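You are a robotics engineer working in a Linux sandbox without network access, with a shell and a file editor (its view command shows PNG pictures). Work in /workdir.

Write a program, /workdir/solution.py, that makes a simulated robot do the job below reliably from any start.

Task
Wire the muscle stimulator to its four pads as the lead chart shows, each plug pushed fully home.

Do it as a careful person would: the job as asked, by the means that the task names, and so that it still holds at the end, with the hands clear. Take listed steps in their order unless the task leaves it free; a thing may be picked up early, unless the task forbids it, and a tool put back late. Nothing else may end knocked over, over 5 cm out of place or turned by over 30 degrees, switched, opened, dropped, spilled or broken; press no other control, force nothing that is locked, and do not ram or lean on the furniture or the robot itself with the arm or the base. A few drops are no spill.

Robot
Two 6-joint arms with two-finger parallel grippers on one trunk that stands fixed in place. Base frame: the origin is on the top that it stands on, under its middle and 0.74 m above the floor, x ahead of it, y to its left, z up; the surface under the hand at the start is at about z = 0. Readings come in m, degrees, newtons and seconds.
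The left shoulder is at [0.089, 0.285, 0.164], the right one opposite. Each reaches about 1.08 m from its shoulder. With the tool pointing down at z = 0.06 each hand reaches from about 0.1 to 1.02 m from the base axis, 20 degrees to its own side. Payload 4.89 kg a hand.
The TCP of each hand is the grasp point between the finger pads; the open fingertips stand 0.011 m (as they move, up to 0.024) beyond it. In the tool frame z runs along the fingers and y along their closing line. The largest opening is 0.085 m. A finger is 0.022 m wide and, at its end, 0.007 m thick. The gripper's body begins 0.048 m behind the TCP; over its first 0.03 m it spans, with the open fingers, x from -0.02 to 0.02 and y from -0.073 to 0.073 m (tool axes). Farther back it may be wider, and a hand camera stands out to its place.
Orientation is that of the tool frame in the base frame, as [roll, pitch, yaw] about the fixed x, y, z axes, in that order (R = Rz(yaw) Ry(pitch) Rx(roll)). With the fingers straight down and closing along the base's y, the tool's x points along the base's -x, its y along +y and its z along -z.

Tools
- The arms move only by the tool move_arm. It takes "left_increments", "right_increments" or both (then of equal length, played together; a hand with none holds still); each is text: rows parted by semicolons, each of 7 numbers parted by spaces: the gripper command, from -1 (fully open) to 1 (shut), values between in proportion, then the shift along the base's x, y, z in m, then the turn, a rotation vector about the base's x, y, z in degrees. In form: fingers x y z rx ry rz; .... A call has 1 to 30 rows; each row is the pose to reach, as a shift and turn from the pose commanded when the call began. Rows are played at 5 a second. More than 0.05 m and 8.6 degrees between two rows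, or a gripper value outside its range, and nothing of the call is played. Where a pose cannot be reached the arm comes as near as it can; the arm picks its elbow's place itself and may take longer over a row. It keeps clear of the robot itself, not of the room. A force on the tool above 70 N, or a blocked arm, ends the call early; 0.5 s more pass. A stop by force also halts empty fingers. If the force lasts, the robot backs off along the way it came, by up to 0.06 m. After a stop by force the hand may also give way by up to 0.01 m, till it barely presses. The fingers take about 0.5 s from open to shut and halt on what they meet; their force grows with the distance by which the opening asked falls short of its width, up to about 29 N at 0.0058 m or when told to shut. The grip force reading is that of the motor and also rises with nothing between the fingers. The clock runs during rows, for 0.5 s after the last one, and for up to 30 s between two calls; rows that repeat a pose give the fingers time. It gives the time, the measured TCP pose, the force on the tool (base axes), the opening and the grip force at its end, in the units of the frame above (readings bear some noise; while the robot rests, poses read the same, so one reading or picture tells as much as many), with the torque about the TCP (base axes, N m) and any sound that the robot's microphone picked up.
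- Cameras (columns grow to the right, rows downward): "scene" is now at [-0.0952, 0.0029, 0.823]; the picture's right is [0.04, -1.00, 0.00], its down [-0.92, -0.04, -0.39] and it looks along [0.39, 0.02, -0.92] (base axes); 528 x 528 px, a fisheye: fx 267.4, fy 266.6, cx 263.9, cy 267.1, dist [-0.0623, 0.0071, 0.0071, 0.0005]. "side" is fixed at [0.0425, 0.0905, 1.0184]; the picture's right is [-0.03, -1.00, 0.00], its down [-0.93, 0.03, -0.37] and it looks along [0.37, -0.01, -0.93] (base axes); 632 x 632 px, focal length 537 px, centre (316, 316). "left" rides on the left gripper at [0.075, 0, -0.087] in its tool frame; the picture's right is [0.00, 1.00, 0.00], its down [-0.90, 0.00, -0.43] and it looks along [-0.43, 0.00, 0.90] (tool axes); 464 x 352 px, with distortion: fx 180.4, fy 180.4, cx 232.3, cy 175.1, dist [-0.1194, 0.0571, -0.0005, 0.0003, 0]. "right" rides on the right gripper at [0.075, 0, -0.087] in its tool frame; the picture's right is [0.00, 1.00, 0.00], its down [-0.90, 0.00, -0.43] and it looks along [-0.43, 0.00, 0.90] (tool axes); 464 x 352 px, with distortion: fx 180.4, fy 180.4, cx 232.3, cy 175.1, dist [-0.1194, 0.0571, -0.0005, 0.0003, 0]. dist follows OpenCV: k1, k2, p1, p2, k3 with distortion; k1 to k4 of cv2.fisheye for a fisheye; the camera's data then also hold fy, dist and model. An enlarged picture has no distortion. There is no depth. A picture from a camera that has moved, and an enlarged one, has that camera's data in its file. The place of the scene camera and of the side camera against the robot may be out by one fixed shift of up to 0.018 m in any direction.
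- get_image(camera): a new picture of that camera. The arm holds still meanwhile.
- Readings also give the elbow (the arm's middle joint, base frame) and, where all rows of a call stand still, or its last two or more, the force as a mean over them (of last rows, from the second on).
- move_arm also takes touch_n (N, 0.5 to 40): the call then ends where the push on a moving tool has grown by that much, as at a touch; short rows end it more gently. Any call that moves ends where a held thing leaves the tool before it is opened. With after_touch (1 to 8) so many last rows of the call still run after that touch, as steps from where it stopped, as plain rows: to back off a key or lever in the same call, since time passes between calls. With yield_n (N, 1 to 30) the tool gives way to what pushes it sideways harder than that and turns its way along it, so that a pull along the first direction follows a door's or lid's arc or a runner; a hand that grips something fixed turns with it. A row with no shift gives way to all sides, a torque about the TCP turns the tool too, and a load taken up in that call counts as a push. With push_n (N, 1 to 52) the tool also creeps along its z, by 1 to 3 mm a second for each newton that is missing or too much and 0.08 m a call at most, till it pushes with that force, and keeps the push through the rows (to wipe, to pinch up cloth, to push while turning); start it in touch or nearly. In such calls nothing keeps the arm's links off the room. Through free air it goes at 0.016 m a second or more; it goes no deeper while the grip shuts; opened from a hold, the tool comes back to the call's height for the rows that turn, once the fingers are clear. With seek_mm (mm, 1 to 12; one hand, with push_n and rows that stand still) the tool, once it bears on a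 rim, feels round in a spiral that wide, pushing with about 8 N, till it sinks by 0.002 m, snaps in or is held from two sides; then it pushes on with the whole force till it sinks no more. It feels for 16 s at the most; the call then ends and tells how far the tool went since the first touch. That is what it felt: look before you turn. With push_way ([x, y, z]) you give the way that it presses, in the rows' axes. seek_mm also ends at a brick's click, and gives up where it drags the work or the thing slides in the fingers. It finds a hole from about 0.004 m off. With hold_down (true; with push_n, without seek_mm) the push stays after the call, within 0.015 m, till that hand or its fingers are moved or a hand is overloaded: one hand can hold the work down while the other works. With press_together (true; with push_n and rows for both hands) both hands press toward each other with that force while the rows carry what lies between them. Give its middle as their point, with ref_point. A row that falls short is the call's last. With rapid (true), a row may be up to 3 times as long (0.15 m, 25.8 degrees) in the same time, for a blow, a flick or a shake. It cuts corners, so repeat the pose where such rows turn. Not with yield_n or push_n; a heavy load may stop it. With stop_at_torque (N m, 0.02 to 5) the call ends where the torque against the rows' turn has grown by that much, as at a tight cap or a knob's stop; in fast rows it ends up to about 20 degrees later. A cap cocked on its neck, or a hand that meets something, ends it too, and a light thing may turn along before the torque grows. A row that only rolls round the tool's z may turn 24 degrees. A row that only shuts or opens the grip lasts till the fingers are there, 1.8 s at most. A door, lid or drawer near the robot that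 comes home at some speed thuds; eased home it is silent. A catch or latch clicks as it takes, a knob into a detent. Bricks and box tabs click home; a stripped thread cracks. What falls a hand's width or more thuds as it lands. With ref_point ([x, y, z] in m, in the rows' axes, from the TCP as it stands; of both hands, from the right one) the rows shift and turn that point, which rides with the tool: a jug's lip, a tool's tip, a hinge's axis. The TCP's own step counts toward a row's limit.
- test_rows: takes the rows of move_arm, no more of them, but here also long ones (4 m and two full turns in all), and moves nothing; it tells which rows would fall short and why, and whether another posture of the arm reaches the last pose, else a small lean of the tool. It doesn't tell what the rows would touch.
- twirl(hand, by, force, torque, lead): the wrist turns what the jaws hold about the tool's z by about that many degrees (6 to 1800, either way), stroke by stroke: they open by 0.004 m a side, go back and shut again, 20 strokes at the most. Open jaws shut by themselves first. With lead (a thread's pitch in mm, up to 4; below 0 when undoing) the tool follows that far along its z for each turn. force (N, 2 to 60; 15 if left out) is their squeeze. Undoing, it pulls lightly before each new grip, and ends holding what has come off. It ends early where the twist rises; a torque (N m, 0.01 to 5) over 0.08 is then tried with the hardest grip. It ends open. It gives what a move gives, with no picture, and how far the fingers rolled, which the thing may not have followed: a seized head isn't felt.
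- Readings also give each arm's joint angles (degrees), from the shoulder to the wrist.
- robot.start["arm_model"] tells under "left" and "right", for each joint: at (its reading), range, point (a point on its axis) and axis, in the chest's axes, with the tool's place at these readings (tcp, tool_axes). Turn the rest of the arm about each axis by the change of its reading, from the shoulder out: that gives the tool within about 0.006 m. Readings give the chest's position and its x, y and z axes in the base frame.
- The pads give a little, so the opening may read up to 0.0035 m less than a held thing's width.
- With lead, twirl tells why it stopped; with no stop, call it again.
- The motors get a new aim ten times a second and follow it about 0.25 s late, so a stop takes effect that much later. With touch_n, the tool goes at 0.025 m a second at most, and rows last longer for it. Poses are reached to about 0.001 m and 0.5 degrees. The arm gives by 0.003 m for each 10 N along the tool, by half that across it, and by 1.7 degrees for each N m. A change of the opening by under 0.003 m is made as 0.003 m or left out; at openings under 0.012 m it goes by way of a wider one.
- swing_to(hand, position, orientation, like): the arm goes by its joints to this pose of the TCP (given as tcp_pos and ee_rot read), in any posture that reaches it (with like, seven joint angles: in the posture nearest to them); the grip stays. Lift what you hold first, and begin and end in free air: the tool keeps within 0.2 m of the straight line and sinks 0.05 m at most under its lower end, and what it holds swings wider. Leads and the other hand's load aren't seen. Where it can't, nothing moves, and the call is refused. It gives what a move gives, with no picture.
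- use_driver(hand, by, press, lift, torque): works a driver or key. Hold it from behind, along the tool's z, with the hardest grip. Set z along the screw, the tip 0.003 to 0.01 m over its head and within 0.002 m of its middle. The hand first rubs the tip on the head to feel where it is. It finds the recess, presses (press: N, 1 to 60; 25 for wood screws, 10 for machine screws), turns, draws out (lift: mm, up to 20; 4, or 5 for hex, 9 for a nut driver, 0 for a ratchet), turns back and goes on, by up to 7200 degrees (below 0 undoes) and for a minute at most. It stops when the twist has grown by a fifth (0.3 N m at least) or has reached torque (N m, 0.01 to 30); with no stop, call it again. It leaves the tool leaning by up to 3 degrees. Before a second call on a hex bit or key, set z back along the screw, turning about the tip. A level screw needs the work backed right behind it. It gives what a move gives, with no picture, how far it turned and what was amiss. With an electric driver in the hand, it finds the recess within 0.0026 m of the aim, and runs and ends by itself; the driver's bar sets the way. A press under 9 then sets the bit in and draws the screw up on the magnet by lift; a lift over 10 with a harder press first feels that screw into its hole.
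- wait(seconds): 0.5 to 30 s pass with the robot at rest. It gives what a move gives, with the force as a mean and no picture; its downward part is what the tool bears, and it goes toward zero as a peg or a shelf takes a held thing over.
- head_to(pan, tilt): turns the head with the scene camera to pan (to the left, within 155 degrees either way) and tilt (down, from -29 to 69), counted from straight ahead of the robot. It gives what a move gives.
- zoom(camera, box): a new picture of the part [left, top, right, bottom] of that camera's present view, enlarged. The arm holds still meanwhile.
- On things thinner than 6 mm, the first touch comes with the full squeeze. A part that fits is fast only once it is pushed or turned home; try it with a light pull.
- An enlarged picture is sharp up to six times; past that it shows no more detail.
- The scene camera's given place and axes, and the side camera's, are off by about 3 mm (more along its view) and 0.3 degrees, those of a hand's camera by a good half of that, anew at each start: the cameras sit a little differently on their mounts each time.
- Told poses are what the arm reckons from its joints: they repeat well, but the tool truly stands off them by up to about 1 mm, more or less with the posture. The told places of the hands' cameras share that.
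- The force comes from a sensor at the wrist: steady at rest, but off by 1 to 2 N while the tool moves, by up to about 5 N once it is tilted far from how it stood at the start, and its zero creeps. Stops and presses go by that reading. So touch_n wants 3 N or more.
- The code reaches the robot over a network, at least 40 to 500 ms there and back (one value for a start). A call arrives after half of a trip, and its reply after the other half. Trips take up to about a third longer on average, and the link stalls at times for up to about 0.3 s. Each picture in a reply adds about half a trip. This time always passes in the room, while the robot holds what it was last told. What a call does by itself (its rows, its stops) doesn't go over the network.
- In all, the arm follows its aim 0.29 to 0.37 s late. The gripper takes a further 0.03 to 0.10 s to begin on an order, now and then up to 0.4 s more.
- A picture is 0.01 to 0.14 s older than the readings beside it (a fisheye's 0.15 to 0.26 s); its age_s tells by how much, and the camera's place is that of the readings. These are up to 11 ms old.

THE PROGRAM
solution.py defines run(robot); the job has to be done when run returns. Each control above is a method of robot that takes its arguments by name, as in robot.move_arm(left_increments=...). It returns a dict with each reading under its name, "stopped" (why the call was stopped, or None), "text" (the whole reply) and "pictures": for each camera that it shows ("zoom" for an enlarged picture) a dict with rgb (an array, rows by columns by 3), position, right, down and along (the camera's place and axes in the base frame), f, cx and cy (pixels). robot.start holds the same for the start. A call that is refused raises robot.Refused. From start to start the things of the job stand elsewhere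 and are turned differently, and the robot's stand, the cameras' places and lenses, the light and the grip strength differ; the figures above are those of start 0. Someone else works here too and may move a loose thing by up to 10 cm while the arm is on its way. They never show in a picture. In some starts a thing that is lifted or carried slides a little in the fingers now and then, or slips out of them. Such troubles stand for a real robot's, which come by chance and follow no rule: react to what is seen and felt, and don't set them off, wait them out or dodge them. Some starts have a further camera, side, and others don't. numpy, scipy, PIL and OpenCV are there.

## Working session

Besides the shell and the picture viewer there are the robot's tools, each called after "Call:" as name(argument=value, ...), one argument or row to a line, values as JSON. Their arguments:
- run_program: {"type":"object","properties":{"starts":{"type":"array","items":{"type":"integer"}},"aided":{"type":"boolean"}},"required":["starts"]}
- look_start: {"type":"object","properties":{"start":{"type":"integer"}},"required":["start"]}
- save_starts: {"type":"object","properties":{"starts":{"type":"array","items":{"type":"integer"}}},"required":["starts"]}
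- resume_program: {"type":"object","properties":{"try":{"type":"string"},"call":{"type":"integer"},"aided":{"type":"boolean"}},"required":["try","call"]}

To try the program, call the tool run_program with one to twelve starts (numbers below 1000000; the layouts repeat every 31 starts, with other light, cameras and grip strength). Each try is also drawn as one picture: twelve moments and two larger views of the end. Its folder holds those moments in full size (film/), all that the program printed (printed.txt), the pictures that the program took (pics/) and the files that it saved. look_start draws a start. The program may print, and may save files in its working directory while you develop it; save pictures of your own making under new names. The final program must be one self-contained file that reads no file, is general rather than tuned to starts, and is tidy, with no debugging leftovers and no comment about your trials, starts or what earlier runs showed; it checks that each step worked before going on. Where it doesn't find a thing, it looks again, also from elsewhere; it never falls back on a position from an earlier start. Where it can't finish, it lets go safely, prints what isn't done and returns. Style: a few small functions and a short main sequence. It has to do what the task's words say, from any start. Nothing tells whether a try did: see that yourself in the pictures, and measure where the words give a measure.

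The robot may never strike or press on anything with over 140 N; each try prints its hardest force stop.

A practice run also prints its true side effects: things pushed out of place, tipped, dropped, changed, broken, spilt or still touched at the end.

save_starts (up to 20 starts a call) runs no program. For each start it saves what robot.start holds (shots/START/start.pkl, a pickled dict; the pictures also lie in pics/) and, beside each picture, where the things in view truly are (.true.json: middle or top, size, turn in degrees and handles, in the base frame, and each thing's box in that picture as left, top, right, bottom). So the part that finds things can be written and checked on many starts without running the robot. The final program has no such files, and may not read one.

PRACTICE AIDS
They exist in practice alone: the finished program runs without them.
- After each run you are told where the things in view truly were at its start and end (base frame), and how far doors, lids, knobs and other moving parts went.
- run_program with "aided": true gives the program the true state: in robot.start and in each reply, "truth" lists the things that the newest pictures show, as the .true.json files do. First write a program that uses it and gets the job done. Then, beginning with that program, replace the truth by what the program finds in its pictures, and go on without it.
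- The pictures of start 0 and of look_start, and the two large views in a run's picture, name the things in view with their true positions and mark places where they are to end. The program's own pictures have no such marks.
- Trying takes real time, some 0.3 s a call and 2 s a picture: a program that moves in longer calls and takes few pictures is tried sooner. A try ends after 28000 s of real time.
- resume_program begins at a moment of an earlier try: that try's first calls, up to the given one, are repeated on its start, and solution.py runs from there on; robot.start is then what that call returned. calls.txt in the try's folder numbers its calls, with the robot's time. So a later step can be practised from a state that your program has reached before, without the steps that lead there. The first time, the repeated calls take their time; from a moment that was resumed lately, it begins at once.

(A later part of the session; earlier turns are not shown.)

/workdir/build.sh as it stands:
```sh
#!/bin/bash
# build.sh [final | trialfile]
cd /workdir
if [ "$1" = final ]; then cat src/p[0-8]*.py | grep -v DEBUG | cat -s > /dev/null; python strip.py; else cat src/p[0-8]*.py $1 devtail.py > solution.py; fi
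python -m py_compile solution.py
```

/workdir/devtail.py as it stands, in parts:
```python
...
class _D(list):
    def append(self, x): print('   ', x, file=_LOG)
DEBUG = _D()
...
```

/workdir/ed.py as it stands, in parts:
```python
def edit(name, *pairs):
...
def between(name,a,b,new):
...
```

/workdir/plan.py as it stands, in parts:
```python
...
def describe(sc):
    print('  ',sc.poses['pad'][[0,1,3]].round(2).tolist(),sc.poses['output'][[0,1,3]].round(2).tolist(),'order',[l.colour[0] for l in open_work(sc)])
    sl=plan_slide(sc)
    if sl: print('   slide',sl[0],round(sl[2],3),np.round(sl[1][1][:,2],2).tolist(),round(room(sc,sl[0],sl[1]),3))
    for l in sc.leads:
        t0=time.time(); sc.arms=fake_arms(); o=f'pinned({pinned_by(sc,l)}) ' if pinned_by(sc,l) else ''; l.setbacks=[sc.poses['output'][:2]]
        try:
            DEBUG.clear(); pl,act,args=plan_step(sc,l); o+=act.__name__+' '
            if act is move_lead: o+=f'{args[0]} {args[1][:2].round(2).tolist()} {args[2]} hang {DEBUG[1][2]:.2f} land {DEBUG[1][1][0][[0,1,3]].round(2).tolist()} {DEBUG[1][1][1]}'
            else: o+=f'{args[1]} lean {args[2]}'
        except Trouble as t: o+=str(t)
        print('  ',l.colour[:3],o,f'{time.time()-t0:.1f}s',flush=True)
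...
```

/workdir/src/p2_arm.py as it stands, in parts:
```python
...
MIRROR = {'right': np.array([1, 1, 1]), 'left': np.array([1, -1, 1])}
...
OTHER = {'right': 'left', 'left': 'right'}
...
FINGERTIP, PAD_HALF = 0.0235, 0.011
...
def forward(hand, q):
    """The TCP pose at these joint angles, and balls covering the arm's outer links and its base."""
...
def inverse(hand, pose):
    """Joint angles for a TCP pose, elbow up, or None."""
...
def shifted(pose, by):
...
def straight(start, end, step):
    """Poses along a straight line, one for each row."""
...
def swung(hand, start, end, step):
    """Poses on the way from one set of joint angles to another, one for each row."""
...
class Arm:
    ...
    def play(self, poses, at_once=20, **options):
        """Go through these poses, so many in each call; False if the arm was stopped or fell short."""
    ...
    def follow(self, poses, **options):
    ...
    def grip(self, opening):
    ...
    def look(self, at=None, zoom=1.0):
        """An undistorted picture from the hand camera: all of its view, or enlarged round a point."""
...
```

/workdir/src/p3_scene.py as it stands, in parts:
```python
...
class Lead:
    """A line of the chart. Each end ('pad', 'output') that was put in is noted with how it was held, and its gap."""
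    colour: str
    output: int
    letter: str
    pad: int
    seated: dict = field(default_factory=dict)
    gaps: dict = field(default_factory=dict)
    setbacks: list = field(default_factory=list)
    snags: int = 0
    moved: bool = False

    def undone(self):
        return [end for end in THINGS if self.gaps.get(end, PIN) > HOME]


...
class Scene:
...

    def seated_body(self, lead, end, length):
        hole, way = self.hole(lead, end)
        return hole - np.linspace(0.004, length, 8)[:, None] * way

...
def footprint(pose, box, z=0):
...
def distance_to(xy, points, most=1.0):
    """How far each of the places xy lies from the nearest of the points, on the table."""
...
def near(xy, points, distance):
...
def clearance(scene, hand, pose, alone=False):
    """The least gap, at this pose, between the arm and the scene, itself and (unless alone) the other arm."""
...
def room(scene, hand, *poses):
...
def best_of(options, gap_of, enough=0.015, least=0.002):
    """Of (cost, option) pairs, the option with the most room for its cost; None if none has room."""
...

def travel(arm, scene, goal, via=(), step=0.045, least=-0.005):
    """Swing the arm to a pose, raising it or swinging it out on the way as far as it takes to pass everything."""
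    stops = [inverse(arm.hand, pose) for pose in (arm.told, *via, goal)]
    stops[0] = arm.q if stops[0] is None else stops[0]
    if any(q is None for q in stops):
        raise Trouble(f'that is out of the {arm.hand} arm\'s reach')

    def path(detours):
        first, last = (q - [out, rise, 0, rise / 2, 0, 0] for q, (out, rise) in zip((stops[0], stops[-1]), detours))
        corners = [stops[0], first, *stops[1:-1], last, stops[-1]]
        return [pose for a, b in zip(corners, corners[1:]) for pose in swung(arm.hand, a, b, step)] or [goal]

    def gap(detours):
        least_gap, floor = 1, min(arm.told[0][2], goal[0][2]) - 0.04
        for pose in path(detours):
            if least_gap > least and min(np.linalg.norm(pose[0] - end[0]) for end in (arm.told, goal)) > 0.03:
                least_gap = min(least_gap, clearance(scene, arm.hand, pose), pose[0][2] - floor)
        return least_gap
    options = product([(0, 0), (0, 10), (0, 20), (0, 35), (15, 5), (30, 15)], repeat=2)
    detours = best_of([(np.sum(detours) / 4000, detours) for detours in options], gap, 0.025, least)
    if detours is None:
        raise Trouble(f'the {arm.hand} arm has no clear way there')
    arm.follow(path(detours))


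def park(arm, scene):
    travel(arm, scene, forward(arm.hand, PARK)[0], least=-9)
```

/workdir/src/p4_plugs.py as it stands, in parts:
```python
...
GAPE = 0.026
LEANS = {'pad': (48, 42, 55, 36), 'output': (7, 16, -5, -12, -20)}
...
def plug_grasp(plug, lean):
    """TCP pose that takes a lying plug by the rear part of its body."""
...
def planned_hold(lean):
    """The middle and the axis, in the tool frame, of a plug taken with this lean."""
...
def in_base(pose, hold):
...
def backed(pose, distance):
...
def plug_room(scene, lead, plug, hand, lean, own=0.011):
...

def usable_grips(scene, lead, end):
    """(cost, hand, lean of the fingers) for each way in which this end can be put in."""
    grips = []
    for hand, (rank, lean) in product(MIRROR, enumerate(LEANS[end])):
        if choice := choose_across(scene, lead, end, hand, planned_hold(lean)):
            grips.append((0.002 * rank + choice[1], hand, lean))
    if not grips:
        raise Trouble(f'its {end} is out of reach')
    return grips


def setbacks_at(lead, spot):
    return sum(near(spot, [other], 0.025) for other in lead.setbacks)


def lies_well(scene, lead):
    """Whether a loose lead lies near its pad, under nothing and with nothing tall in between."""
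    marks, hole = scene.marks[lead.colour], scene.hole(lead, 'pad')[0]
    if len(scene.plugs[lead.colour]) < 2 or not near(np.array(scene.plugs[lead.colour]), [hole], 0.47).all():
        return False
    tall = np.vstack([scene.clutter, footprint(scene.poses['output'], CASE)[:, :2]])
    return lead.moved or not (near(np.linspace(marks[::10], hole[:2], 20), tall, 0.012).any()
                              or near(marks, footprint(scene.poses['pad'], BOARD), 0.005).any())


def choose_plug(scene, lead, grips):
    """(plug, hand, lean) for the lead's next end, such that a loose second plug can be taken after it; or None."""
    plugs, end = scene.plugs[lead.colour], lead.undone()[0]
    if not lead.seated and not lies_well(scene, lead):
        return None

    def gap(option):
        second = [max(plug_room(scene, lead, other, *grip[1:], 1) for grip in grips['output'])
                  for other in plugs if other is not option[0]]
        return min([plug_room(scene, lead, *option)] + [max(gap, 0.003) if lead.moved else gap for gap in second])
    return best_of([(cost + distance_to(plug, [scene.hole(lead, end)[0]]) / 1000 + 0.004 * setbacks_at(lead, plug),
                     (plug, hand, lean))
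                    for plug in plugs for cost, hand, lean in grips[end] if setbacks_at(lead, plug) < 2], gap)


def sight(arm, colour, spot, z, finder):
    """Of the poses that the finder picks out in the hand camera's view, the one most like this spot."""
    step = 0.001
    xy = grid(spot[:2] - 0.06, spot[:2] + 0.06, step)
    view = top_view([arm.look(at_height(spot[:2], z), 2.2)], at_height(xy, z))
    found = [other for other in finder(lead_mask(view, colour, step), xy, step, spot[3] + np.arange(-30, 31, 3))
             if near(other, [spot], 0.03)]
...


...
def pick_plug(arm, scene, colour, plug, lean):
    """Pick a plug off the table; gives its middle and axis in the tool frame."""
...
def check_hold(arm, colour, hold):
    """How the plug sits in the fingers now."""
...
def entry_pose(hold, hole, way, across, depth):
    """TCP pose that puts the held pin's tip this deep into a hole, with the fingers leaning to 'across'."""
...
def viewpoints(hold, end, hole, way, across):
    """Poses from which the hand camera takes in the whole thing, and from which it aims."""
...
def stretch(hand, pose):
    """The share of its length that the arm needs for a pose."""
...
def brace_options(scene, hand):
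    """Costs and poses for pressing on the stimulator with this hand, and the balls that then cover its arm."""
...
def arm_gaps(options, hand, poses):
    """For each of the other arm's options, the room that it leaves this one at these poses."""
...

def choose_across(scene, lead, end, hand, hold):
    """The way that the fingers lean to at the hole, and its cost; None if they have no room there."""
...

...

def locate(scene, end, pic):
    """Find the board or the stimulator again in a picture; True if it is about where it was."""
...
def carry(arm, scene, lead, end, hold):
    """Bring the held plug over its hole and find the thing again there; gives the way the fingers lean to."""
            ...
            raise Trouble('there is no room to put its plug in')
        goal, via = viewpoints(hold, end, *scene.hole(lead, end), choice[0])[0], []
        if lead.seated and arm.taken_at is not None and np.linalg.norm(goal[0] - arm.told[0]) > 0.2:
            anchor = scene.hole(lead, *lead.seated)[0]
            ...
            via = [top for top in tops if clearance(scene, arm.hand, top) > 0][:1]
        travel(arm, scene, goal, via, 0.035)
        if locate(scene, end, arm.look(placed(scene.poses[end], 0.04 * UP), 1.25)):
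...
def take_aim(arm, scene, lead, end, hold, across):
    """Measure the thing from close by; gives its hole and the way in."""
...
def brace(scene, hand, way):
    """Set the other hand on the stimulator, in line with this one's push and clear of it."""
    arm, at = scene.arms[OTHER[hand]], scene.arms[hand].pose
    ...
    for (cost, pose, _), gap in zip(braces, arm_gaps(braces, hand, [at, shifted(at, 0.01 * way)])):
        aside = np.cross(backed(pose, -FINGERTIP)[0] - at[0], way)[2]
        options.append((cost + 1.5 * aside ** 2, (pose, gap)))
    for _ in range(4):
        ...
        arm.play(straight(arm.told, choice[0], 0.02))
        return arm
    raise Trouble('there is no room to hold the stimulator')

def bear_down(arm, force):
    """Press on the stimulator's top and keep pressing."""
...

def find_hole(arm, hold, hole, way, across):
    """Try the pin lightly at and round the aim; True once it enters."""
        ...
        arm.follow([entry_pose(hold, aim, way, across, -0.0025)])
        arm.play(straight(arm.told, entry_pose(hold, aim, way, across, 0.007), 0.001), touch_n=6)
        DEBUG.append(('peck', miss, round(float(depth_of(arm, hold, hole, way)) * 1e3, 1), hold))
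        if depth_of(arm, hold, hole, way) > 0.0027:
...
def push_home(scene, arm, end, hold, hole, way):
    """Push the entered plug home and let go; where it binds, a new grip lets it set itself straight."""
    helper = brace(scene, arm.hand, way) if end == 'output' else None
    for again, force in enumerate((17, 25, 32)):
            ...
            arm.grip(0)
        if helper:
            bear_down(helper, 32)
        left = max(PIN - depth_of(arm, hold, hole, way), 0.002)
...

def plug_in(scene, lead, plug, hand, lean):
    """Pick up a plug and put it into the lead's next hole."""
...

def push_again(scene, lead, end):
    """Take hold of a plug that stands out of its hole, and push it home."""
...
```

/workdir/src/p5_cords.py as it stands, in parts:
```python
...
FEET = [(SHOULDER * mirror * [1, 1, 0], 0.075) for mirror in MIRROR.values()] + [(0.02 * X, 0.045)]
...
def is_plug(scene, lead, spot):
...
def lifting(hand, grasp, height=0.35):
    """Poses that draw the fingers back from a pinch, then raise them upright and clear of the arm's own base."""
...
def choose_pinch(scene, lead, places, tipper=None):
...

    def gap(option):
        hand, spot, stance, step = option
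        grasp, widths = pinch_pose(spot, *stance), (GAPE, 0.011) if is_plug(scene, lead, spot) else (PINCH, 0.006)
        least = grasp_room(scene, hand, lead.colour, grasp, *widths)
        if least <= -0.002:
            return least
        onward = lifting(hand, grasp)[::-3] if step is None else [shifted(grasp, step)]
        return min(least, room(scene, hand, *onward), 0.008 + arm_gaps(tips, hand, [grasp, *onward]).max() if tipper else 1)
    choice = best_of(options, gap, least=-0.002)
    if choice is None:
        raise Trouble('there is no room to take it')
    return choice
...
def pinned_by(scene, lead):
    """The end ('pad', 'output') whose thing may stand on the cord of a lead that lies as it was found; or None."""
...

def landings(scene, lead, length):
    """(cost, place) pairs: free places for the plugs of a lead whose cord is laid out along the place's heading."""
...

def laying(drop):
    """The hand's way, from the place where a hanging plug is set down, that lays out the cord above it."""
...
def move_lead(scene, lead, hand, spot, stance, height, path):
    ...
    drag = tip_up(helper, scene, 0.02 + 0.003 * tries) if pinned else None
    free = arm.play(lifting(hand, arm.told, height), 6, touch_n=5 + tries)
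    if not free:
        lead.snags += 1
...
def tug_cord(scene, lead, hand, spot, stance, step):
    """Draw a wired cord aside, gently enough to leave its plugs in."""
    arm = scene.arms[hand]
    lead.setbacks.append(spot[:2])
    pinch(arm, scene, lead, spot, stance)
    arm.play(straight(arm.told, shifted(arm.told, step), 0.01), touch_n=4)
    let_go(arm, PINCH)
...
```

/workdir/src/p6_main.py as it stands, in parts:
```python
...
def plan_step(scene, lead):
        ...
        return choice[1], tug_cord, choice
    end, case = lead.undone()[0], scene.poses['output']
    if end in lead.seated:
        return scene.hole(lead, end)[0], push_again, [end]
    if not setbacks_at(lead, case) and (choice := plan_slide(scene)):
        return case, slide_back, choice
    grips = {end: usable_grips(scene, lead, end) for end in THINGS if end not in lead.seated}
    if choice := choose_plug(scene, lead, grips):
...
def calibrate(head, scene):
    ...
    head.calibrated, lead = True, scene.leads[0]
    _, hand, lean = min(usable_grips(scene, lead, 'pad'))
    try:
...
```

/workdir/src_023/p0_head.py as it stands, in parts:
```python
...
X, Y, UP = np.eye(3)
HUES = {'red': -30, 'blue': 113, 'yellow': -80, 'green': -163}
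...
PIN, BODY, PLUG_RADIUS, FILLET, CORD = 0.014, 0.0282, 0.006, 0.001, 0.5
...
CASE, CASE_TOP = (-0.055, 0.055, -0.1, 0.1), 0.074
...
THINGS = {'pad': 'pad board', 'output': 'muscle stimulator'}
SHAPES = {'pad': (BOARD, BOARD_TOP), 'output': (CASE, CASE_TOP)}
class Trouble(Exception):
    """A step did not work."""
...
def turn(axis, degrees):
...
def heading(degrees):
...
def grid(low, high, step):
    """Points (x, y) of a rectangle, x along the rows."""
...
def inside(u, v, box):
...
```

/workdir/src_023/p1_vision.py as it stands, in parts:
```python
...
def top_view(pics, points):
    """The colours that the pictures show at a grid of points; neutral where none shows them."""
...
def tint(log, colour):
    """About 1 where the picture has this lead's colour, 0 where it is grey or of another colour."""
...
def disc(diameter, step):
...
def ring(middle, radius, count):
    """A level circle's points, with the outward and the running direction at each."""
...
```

View /workdir/v/m.png

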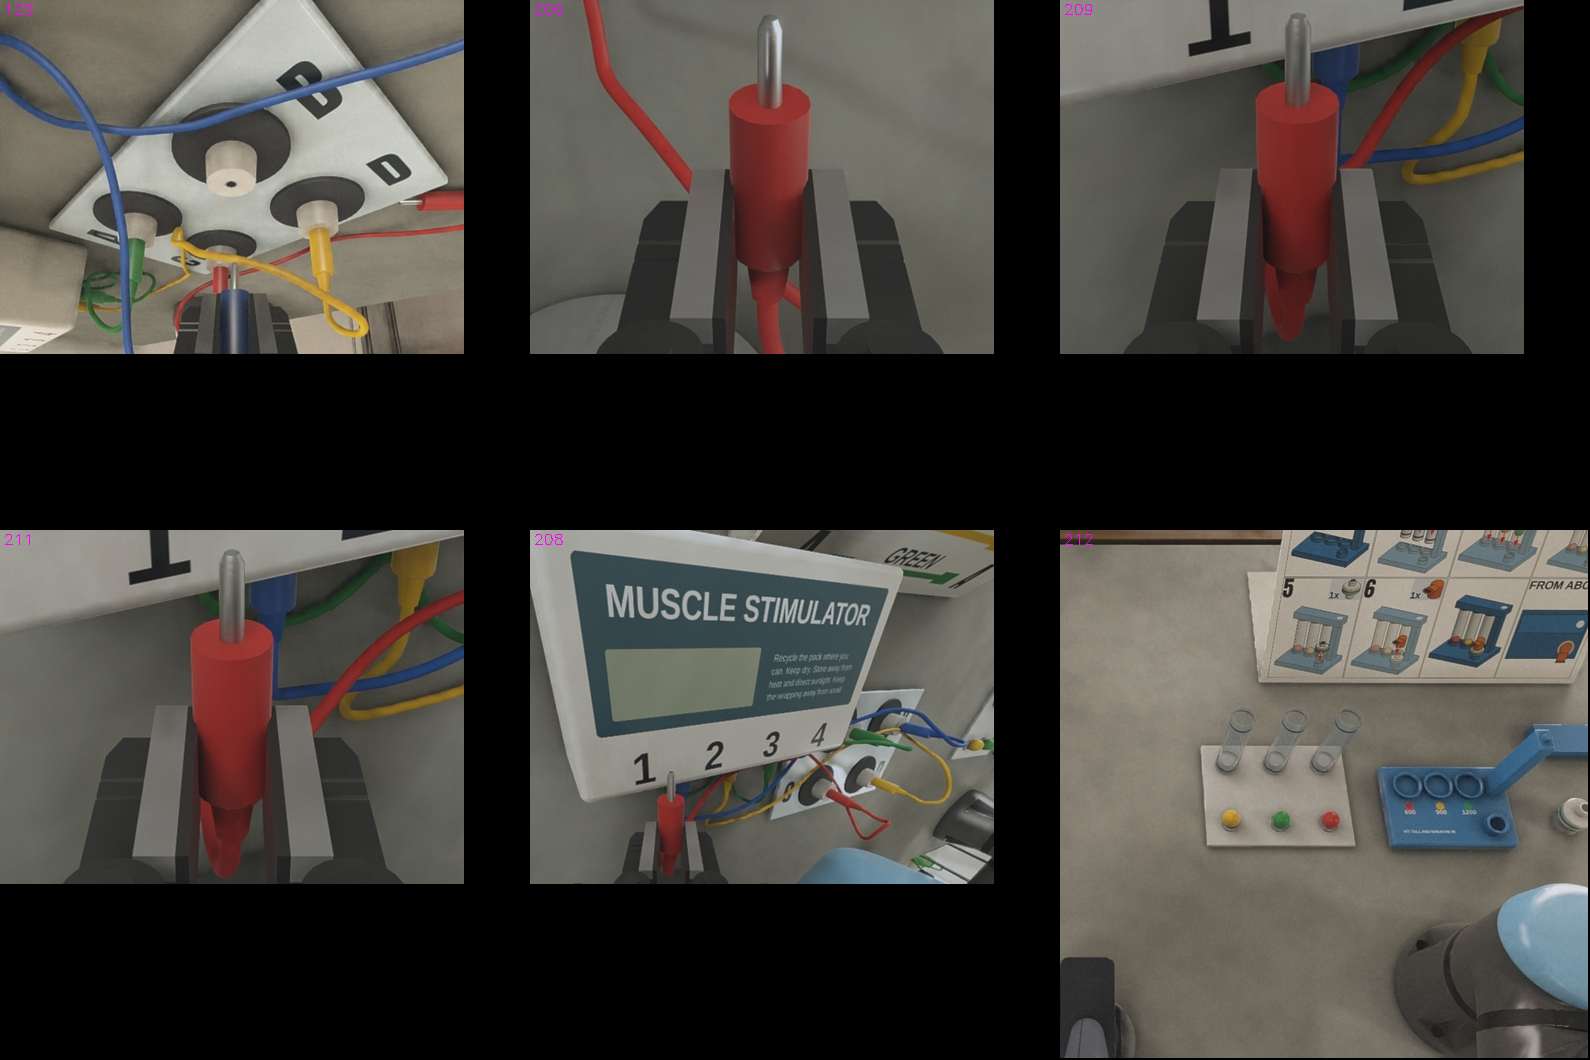

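```bash
cd /workdir && rm -rf src_028 && cp -r src src_028 && cat ed.py && cat > /tmp/e1.py <<'E'
import sys; sys.path.insert(0,'/workdir')
from ed import *
between('p3_scene', 'def travel(', 'def park(', '''def ways(arm, stops):
    """(cost, joint angles) of ways through these stops: direct, raised or swung out at the ends, or round by the front."""
    for detours in product([(0, 0), (0, 10), (0, 20), (0, 35), (15, 5), (30, 15)], repeat=2):
        first, last = (q - [out, rise, 0, rise / 2, 0, 0] for q, (out, rise) in zip((stops[0], stops[-1]), detours))
        yield np.sum(detours) / 4000, [stops[0], first, *stops[1:-1], last, stops[-1]]
    ends = [forward(arm.hand, q)[0] for q in (stops[0], stops[-1])]
    for *p, (_, R) in product((0.25, 0.37, 0.5), (-0.3, -0.15, 0, 0.15), (0.2, 0.3, 0.42), ends):
        hub = np.array(p) * MIRROR[arm.hand]
        if (q := inverse(arm.hand, (hub, R))) is not None:
            yield sum(np.linalg.norm(hub - end[0]) for end in ends) / 70, [stops[0], q, stops[-1]]


def travel(arm, scene, goal, via=(), step=0.045, least=-0.005, anchor=None):
    """Swing the arm to a pose by the shortest way that passes everything and keeps within a cord's length of the anchor."""
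    stops = [inverse(arm.hand, pose) for pose in (arm.told, *via, goal)]
    stops[0] = arm.q if stops[0] is None else stops[0]
    if any(q is None for q in stops):
        raise Trouble(f'that is out of the {arm.hand} arm\\'s reach')

    def path(corners):
        return [pose for a, b in zip(corners, corners[1:]) for pose in swung(arm.hand, a, b, step)] or [goal]

    def gap(corners):
        least_gap, floor = 1, min(arm.told[0][2], goal[0][2]) - 0.04
        for pose in path(corners):
            if least_gap > least and min(np.linalg.norm(pose[0] - end[0]) for end in (arm.told, goal)) > 0.03:
                slack = 1 if anchor is None else CORD + 0.02 - np.linalg.norm(pose[0] - anchor)
                least_gap = min(least_gap, clearance(scene, arm.hand, pose), pose[0][2] - floor, slack)
        return least_gap
    corners = best_of(ways(arm, stops), gap, 0.02, least)
    if corners is None:
        raise Trouble(f'the {arm.hand} arm has no clear way there')
    arm.follow(path(corners))


''')
edit('p3_scene',
 ("    setbacks: list = field(default_factory=list)\n", "    setbacks: list = field(default_factory=list)\n    grips_tried: list = field(default_factory=list)\n"),
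 ("    def seated_body(self", '''    def first_end(self, lead, xy):
        """The end to be wired next, of a lead whose loose plugs lie here: of two, the one whose thing is nearer."""
        loose = [end for end in THINGS if end not in lead.seated]
        return min(loose, key=lambda end: abs(self.poses[end][1] - xy[1]))

    def seated_body(self'''))
between('p4_plugs', 'def usable_grips(', 'def sight(', '''def usable_grips(scene, lead, end):
    """(cost, hand, lean of the fingers) for each way in which this end can be put in, the best first."""
    grips = []
    for hand, (rank, lean) in product(MIRROR, enumerate(LEANS[end])):
        if choice := choose_across(scene, lead, end, hand, planned_hold(lean), -0.001):
            grips.append((0.001 * rank + choice[1] + 0.005 * lead.grips_tried.count((end, hand, lean)), hand, lean))
    if not grips:
        raise Trouble(f'its {end} is out of reach')
    return sorted(grips)


def setbacks_at(lead, spot):
    return sum(near(spot, [other], 0.025) for other in lead.setbacks)


def lies_well(scene, lead, end):
    """Whether a loose lead lies near this end's hole, under nothing and with nothing tall in between."""
    marks, hole = scene.marks[lead.colour], scene.hole(lead, end)[0]
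    if len(scene.plugs[lead.colour]) < 2 or not near(np.array(scene.plugs[lead.colour]), [hole], 0.47).all():
        return False
    tall = np.vstack([scene.clutter, footprint(scene.poses['output'], CASE)[:, :2]]) if end == 'pad' else scene.clutter
    return lead.moved or not (pinned_by(scene, lead) or near(np.linspace(marks[::10], hole[:2], 20), tall, 0.012).any())


def choose_plug(scene, lead, grips):
    """(plug, end, hand, lean) for the lead's next plug, such that a loose second one can be taken after it; or None."""
    plugs = scene.plugs[lead.colour]
    end = scene.first_end(lead, np.mean(plugs, 0)) if plugs else None
    if not end or not lead.seated and not lies_well(scene, lead, end):
        return None

    def gap(option):
        plug, _, hand, lean = option
        second = [max(plug_room(scene, lead, other, *grip[1:], 1) for grip in grips[later])
                  for other in plugs for later in grips if other is not plug and later != end]
        return min([plug_room(scene, lead, plug, hand, lean)] + [max(gap, 0.003) if lead.moved else gap for gap in second])
    return best_of([(cost + distance_to(plug, [scene.hole(lead, end)[0]]) / 1000 + 0.004 * setbacks_at(lead, plug),
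                     (plug, end, hand, lean))
                    for plug in plugs for cost, hand, lean in grips[end] if setbacks_at(lead, plug) < 2], gap)


''')
between('p4_plugs', 'def choose_across(', 'def locate(', '''def choose_across(scene, lead, end, hand, hold, least=-0.008):
    """The way that the fingers lean to at the hole, and its cost; None if they have no room there."""
    hole, way = scene.hole(lead, end)
    if end == 'pad':
        options = [(abs(a - 90) / 30000, heading(a) * MIRROR[hand]) for a in range(-90, 270, 15)]
    else:
        options = [(a ** 2 / 400000, turn(way, a) @ -UP) for a in range(-55, 56, 5)]

    def gap(option):
        poses = [entry_pose(hold, hole, way, option[0], depth) for depth in (-0.012, PIN)]
        views = viewpoints(hold, end, hole, way, option[0])
        free = min(room(scene, hand, *poses, *views), *((0.985 - stretch(hand, pose)) / 3 for pose in (*poses, *views)))
        if end == 'pad' or free < least:
            return free
        return min(free, arm_gaps(brace_options(scene, OTHER[hand]), hand, poses).max() / 2)
    choice = best_of([(cost, (across, cost)) for cost, across in options], gap, 0.008, least)
    return choice and (choice[0], choice[1] + max(0.008 - gap(choice), 0))


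''')
edit('p4_plugs',
 ('''        goal, via = viewpoints(hold, end, *scene.hole(lead, end), choice[0])[0], []
''','''        goal, via, anchor = viewpoints(hold, end, *scene.hole(lead, end), choice[0])[0], [], None
'''),
 ("travel(arm, scene, goal, via, 0.035)", "travel(arm, scene, goal, via, 0.035, anchor=anchor)"),
 ('''        aside = np.cross(backed(pose, -FINGERTIP)[0] - at[0], way)[2]
        options.append((cost + 1.5 * aside ** 2, (pose, gap)))''','''        aside = abs(np.cross(backed(pose, -FINGERTIP)[0] - at[0], way)[2])
        options.append((cost + aside ** 2, (pose, gap, aside)))'''),
 ('''"""Set the other hand on the stimulator, in line with this one's push and clear of it."""''',
  '''"""Set the other hand over the stimulator, clear of this one; gives the force that it has to press with.

    The farther it stands beside the line of the push, the harder it has to press.
    """'''),
 ("        return arm\n    raise Trouble('there is no room to hold", "        return min(32 + 130 * choice[2], 50)\n    raise Trouble('there is no room to hold"),
 ("    helper = brace(scene, arm.hand, way) if end == 'output' else None", "    weight = brace(scene, arm.hand, way) if end == 'output' else None"),
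 ("        if helper:\n            bear_down(helper, 32)", "        if weight:\n            bear_down(scene.arms[OTHER[arm.hand]], weight)"),
 ("def find_hole(arm, hold, hole, way, across):", '''def cord_in_gap(arm, hold, hole):
    """Whether a cord lies between a held plug and the pad below it, as thick in the picture as it would be there."""
    pic, step = arm.look(hole + 0.008 * UP, 4), 0.0002
    middle, axis = in_base(arm.pose, hold)
    gap = (hole - middle) @ axis - BODY / 2
    v, w = np.moveaxis(grid((-0.014, -0.008), (0.014, gap + 0.008), step), -1, 0)
    view = top_view([pic], hole + v[..., None] * arm.pose[1][:, 1] + w[..., None] * UP)
    for colour in HUES:
        mask = cv2.morphologyEx(np.uint8(tint(view, colour) > 0.4), cv2.MORPH_CLOSE, disc(0.0012, step))
        thick, bulky = (cv2.morphologyEx(mask, cv2.MORPH_OPEN, disc(width, step)) for width in (0.0024, 0.0046))
        cord = (thick > cv2.dilate(bulky, disc(0.002, step))) & inside(v, w, (-0.0065, 0.0065, 0, gap - 0.001))
        DEBUG.append(('gap', colour, round(cord.sum() * step ** 2 * 1e6, 1)))
        if cord.sum() * step ** 2 > 7e-6:
            return True
    return False


def shed_cords(arm, scene, hold, hole, across):
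    """Bring the pin down to a pad with no cord under the plug: where one gets there, sweep in from a side instead."""
    low = entry_pose(hold, hole, -UP, across, -0.0015)
    sides = [0.025 * turn(UP, a) @ across for a in (0, 180, 90, -90)]
    for side in [side for side in sides if room(scene, arm.hand, shifted(low, side), shifted(low, -side)) > -0.003] + [0 * UP]:
        if not cord_in_gap(arm, hold, hole):
            return
        corners = [arm.told] + [shifted(low, by) for by in (0.05 * UP, 0.05 * UP + side, side, -side, -0.003 * -UP)]
        arm.follow([pose for a, b in zip(corners, corners[1:]) for pose in straight(a, b, 0.0125) + [b]])


def find_hole(arm, hold, hole, way, across, force):'''),
 ("0.001), touch_n=6)\n        DEBUG.append(('peck'", "0.001), touch_n=force)\n        DEBUG.append(('peck'"))
between('p4_plugs', 'def plug_in(', 'def push_again(', '''def plug_in(scene, lead, plug, end, hand, lean):
    """Pick up a plug and put it into this end's hole."""
    arm = scene.arms[hand]
    lead.grips_tried.append((end, hand, lean))
    hold = pick_plug(arm, scene, lead.colour, plug, lean)
    across = carry(arm, scene, lead, end, hold)
    for force in (6, 9):
        hole, way = take_aim(arm, scene, lead, end, hold, across)
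        hold = check_hold(arm, lead.colour, hold)
        before = entry_pose(hold, hole, way, across, -0.012 if end == 'output' else -0.005)
        above = shifted(before, (0.068 if end == 'output' else 0.02) * UP)
        arm.follow(straight(arm.told, above, 0.03) + straight(above, before, 0.025))
        if end == 'pad':
            shed_cords(arm, scene, hold, hole, across)
        if find_hole(arm, hold, hole, way, across, force):
            lead.seated[end], arm.taken_at = (hand, hold), None
            return push_home(scene, arm, end, hold, hole, way)
        arm.follow([before] + straight(before, above, 0.025))
    raise Trouble(f'the {lead.colour} plug does not enter its hole')


''')
edit('p4_plugs', ("    arm = scene.arms[hand]\n    arm.opening = GAPE\n    across = carry", "    arm = scene.arms[hand]\n    arm.opening = GAPE\n    lead.setbacks.append(scene.hole(lead, end)[0][:2])\n    across = carry"))
between('p5_cords', 'def landings(', 'def laying(', '''def free_places(scene, lead, length):
    """(cost, place) pairs: free places for the plugs of a lead whose cord is laid out along the place's heading."""
    hard = np.vstack([scene.clutter] + [ring(foot, radius, 24)[0][:, :2] for foot, radius in FEET]
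                     + [footprint(scene.poses[end], box)[:, :2] for end, (box, _) in SHAPES.items()])
    soft = np.vstack([marks for colour, marks in scene.marks.items() if colour != lead.colour])
    xy, yaws = grid((0.14, -0.34), (0.56, 0.9), 0.025).reshape(-1, 2), np.arange(-120, 121, 15)
    holes = [scene.hole(lead, next(iter(lead.seated), None) or scene.first_end(lead, spot))[0][:2] for spot in xy]
    far, costs = np.linalg.norm(xy - holes, axis=1), []
    for yaw in yaws:
        line = xy[:, None] + np.linspace(-0.035, length + 0.02, 10)[:, None] * heading(yaw)[:2]
        gaps = [distance_to(line, points, 0.1) for points in (hard, soft)]
        plugs, cord = np.minimum(*gaps)[:, :3].min(1), gaps[0].min(1)
        surveyed = inside(line[..., 0], line[..., 1], (0.07, 0.64, -0.46, min(scene.wall, 1) - 0.05)).all(1)
        costs.append(np.where((plugs > 0.025) & (cord > 0.015) & (far < 0.42) & surveyed, 0, np.inf)
                     + np.maximum(0.075 - plugs, 0) + np.maximum(0.06 - cord, 0) / 2 + np.maximum(far - 0.25, 0) / 10
                     + np.maximum(0.04 - gaps[1], 0).mean(1) / 3 + abs(yaw) / 30000)
    return sorted([(row[k], np.r_[spot, 0, yaws[k]]) for spot, row in zip(xy, np.transpose(costs))
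                   for k in row.argsort()[:5:2] if row[k] < np.inf], key=lambda pair: pair[0])


def takeable(scene, place, grips):
    """The share of the plugs that one of these grips could take, of those that come to lie about at this place."""
    plugs = [place + [*aside * heading(place[3] + 90), 180 + twist] for aside, twist in product((-0.03, 0.03), (-30, 30))]
    return np.mean([any(all(clearance(scene, hand, backed(plug_grasp(plug, lean), distance)) > 0.003 for distance in (0, 0.09))
                        for _, hand, lean in grips) for plug in plugs])


def landings(scene, lead, grips, start, length):
    """(cost, place) pairs: free places, not far from the start, where the lead's plugs could well be taken."""
    found = []
    for cost, place in free_places(scene, lead, length):
        if len(found) > 40 and cost > sorted(pair[0] for pair in found)[20]:
            break
        shares = {end: takeable(scene, place, choices) for end, choices in grips.items()}
        if shares[scene.first_end(lead, place)]:
            found.append((cost + 0.04 * sum(1 - share for share in shares.values()) + distance_to(place, [start]) / 60, place))
    return found


''')
between('p5_cords', "    def gap(option):\n        plugs = [option[0] + [*side", "    if choice is None:\n        raise Trouble('there is no free place", '''    def gap(option):
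        path = poses(option)
        slack = [CORD - hang - 0.04 - np.linalg.norm(pose[0] - anchor) for pose in path for anchor in anchors]
        return min([room(scene, hand, *path[::-2]), *slack])
    options = landings(scene, lead, grips, spot, steps[:, 0].max())
    choice = best_of([(cost + sides[side], (place, side)) for cost, place in options for side in sides], gap)
''')
edit('p5_cords', ("    free = arm.play(lifting(hand, arm.told, height), 6, touch_n=5 + tries)\n",
 "    feel = {'touch_n': 5 + tries} if pinned or tries or is_plug(scene, lead, spot) else {}\n    free = arm.play(lifting(hand, arm.told, height), 6, **feel)\n"))
between('p6_main', "    end, case = lead.undone()[0]", "    if not setbacks_at(lead, case)", '''    case, loose = scene.poses['output'], [end for end in THINGS if end not in lead.seated]
    for end in lead.undone():
        if end in lead.seated and setbacks_at(lead, scene.hole(lead, end)[0]) < 4:
            return scene.hole(lead, end)[0], push_again, [end]
    if not loose:
        raise Trouble('its plug does not go home')
''')
edit('p6_main', ("for end in THINGS if end not in lead.seated}", "for end in loose}"), ("_, hand, lean = min(usable_grips(scene, lead, 'pad'))", "_, hand, lean = usable_grips(scene, lead, 'pad')[0]"))
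E
python /tmp/e1.py && ./build.sh && sed -i "s/else: o+=f'{args\[1\]} lean {args\[2\]}'/else: o+=f'{args[1]} {args[2]} lean {args[3]}'/" plan.py && (python plan.py 0 1 2 3 4 5 > /tmp/p1.txt & python plan.py 6 7 8 9 10 11 > /tmp/p2.txt; wait; cat /tmp/p1.txt /tmp/p2.txt)
```

```text
def edit(name, *pairs):
    s=open(f'src/{name}').read()
    for a,b in pairs:
        assert s.count(a)==1,(name,a[:60],s.count(a))
        s=s.replace(a,b)
    open(f'src/{name}','w').write(s)
def between(name,a,b,new):
    s=open(f'src/{name}').read(); i=s.index(a); j=s.index(b,i) if b else len(s)
    open(f'src/{name}','w').write(s[:i]+new+s[j:])Traceback (most recent call last):
  File "/tmp/e1.py", line 3, in <module>
    between('p3_scene', 'def travel(', 'def park(', '''def ways(arm, stops):
    ~~~~~~~^^^^^^^^^^^^^^^^^^^^^^^^^^^^^^^^^^^^^^^^^^^^^^^^^^^^^^^^^^^^^^^^^
        """(cost, joint angles) of ways through these stops: direct, raised or swung out at the ends, or round by the front."""
        ^^^^^^^^^^^^^^^^^^^^^^^^^^^^^^^^^^^^^^^^^^^^^^^^^^^^^^^^^^^^^^^^^^^^^^^^^^^^^^^^^^^^^^^^^^^^^^^^^^^^^^^^^^^^^^^^^^^^^^^
    ...<32 lines>...
    
    
    ''')
    ^^^^
  File "/workdir/ed.py", line 8, in between
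    s=open(f'src/{name}').read(); i=s.index(a); j=s.index(b,i) if b else len(s)
      ~~~~^^^^^^^^^^^^^^^
FileNotFoundError: [Errno 2] No such file or directory: 'src/p3_scene'
```

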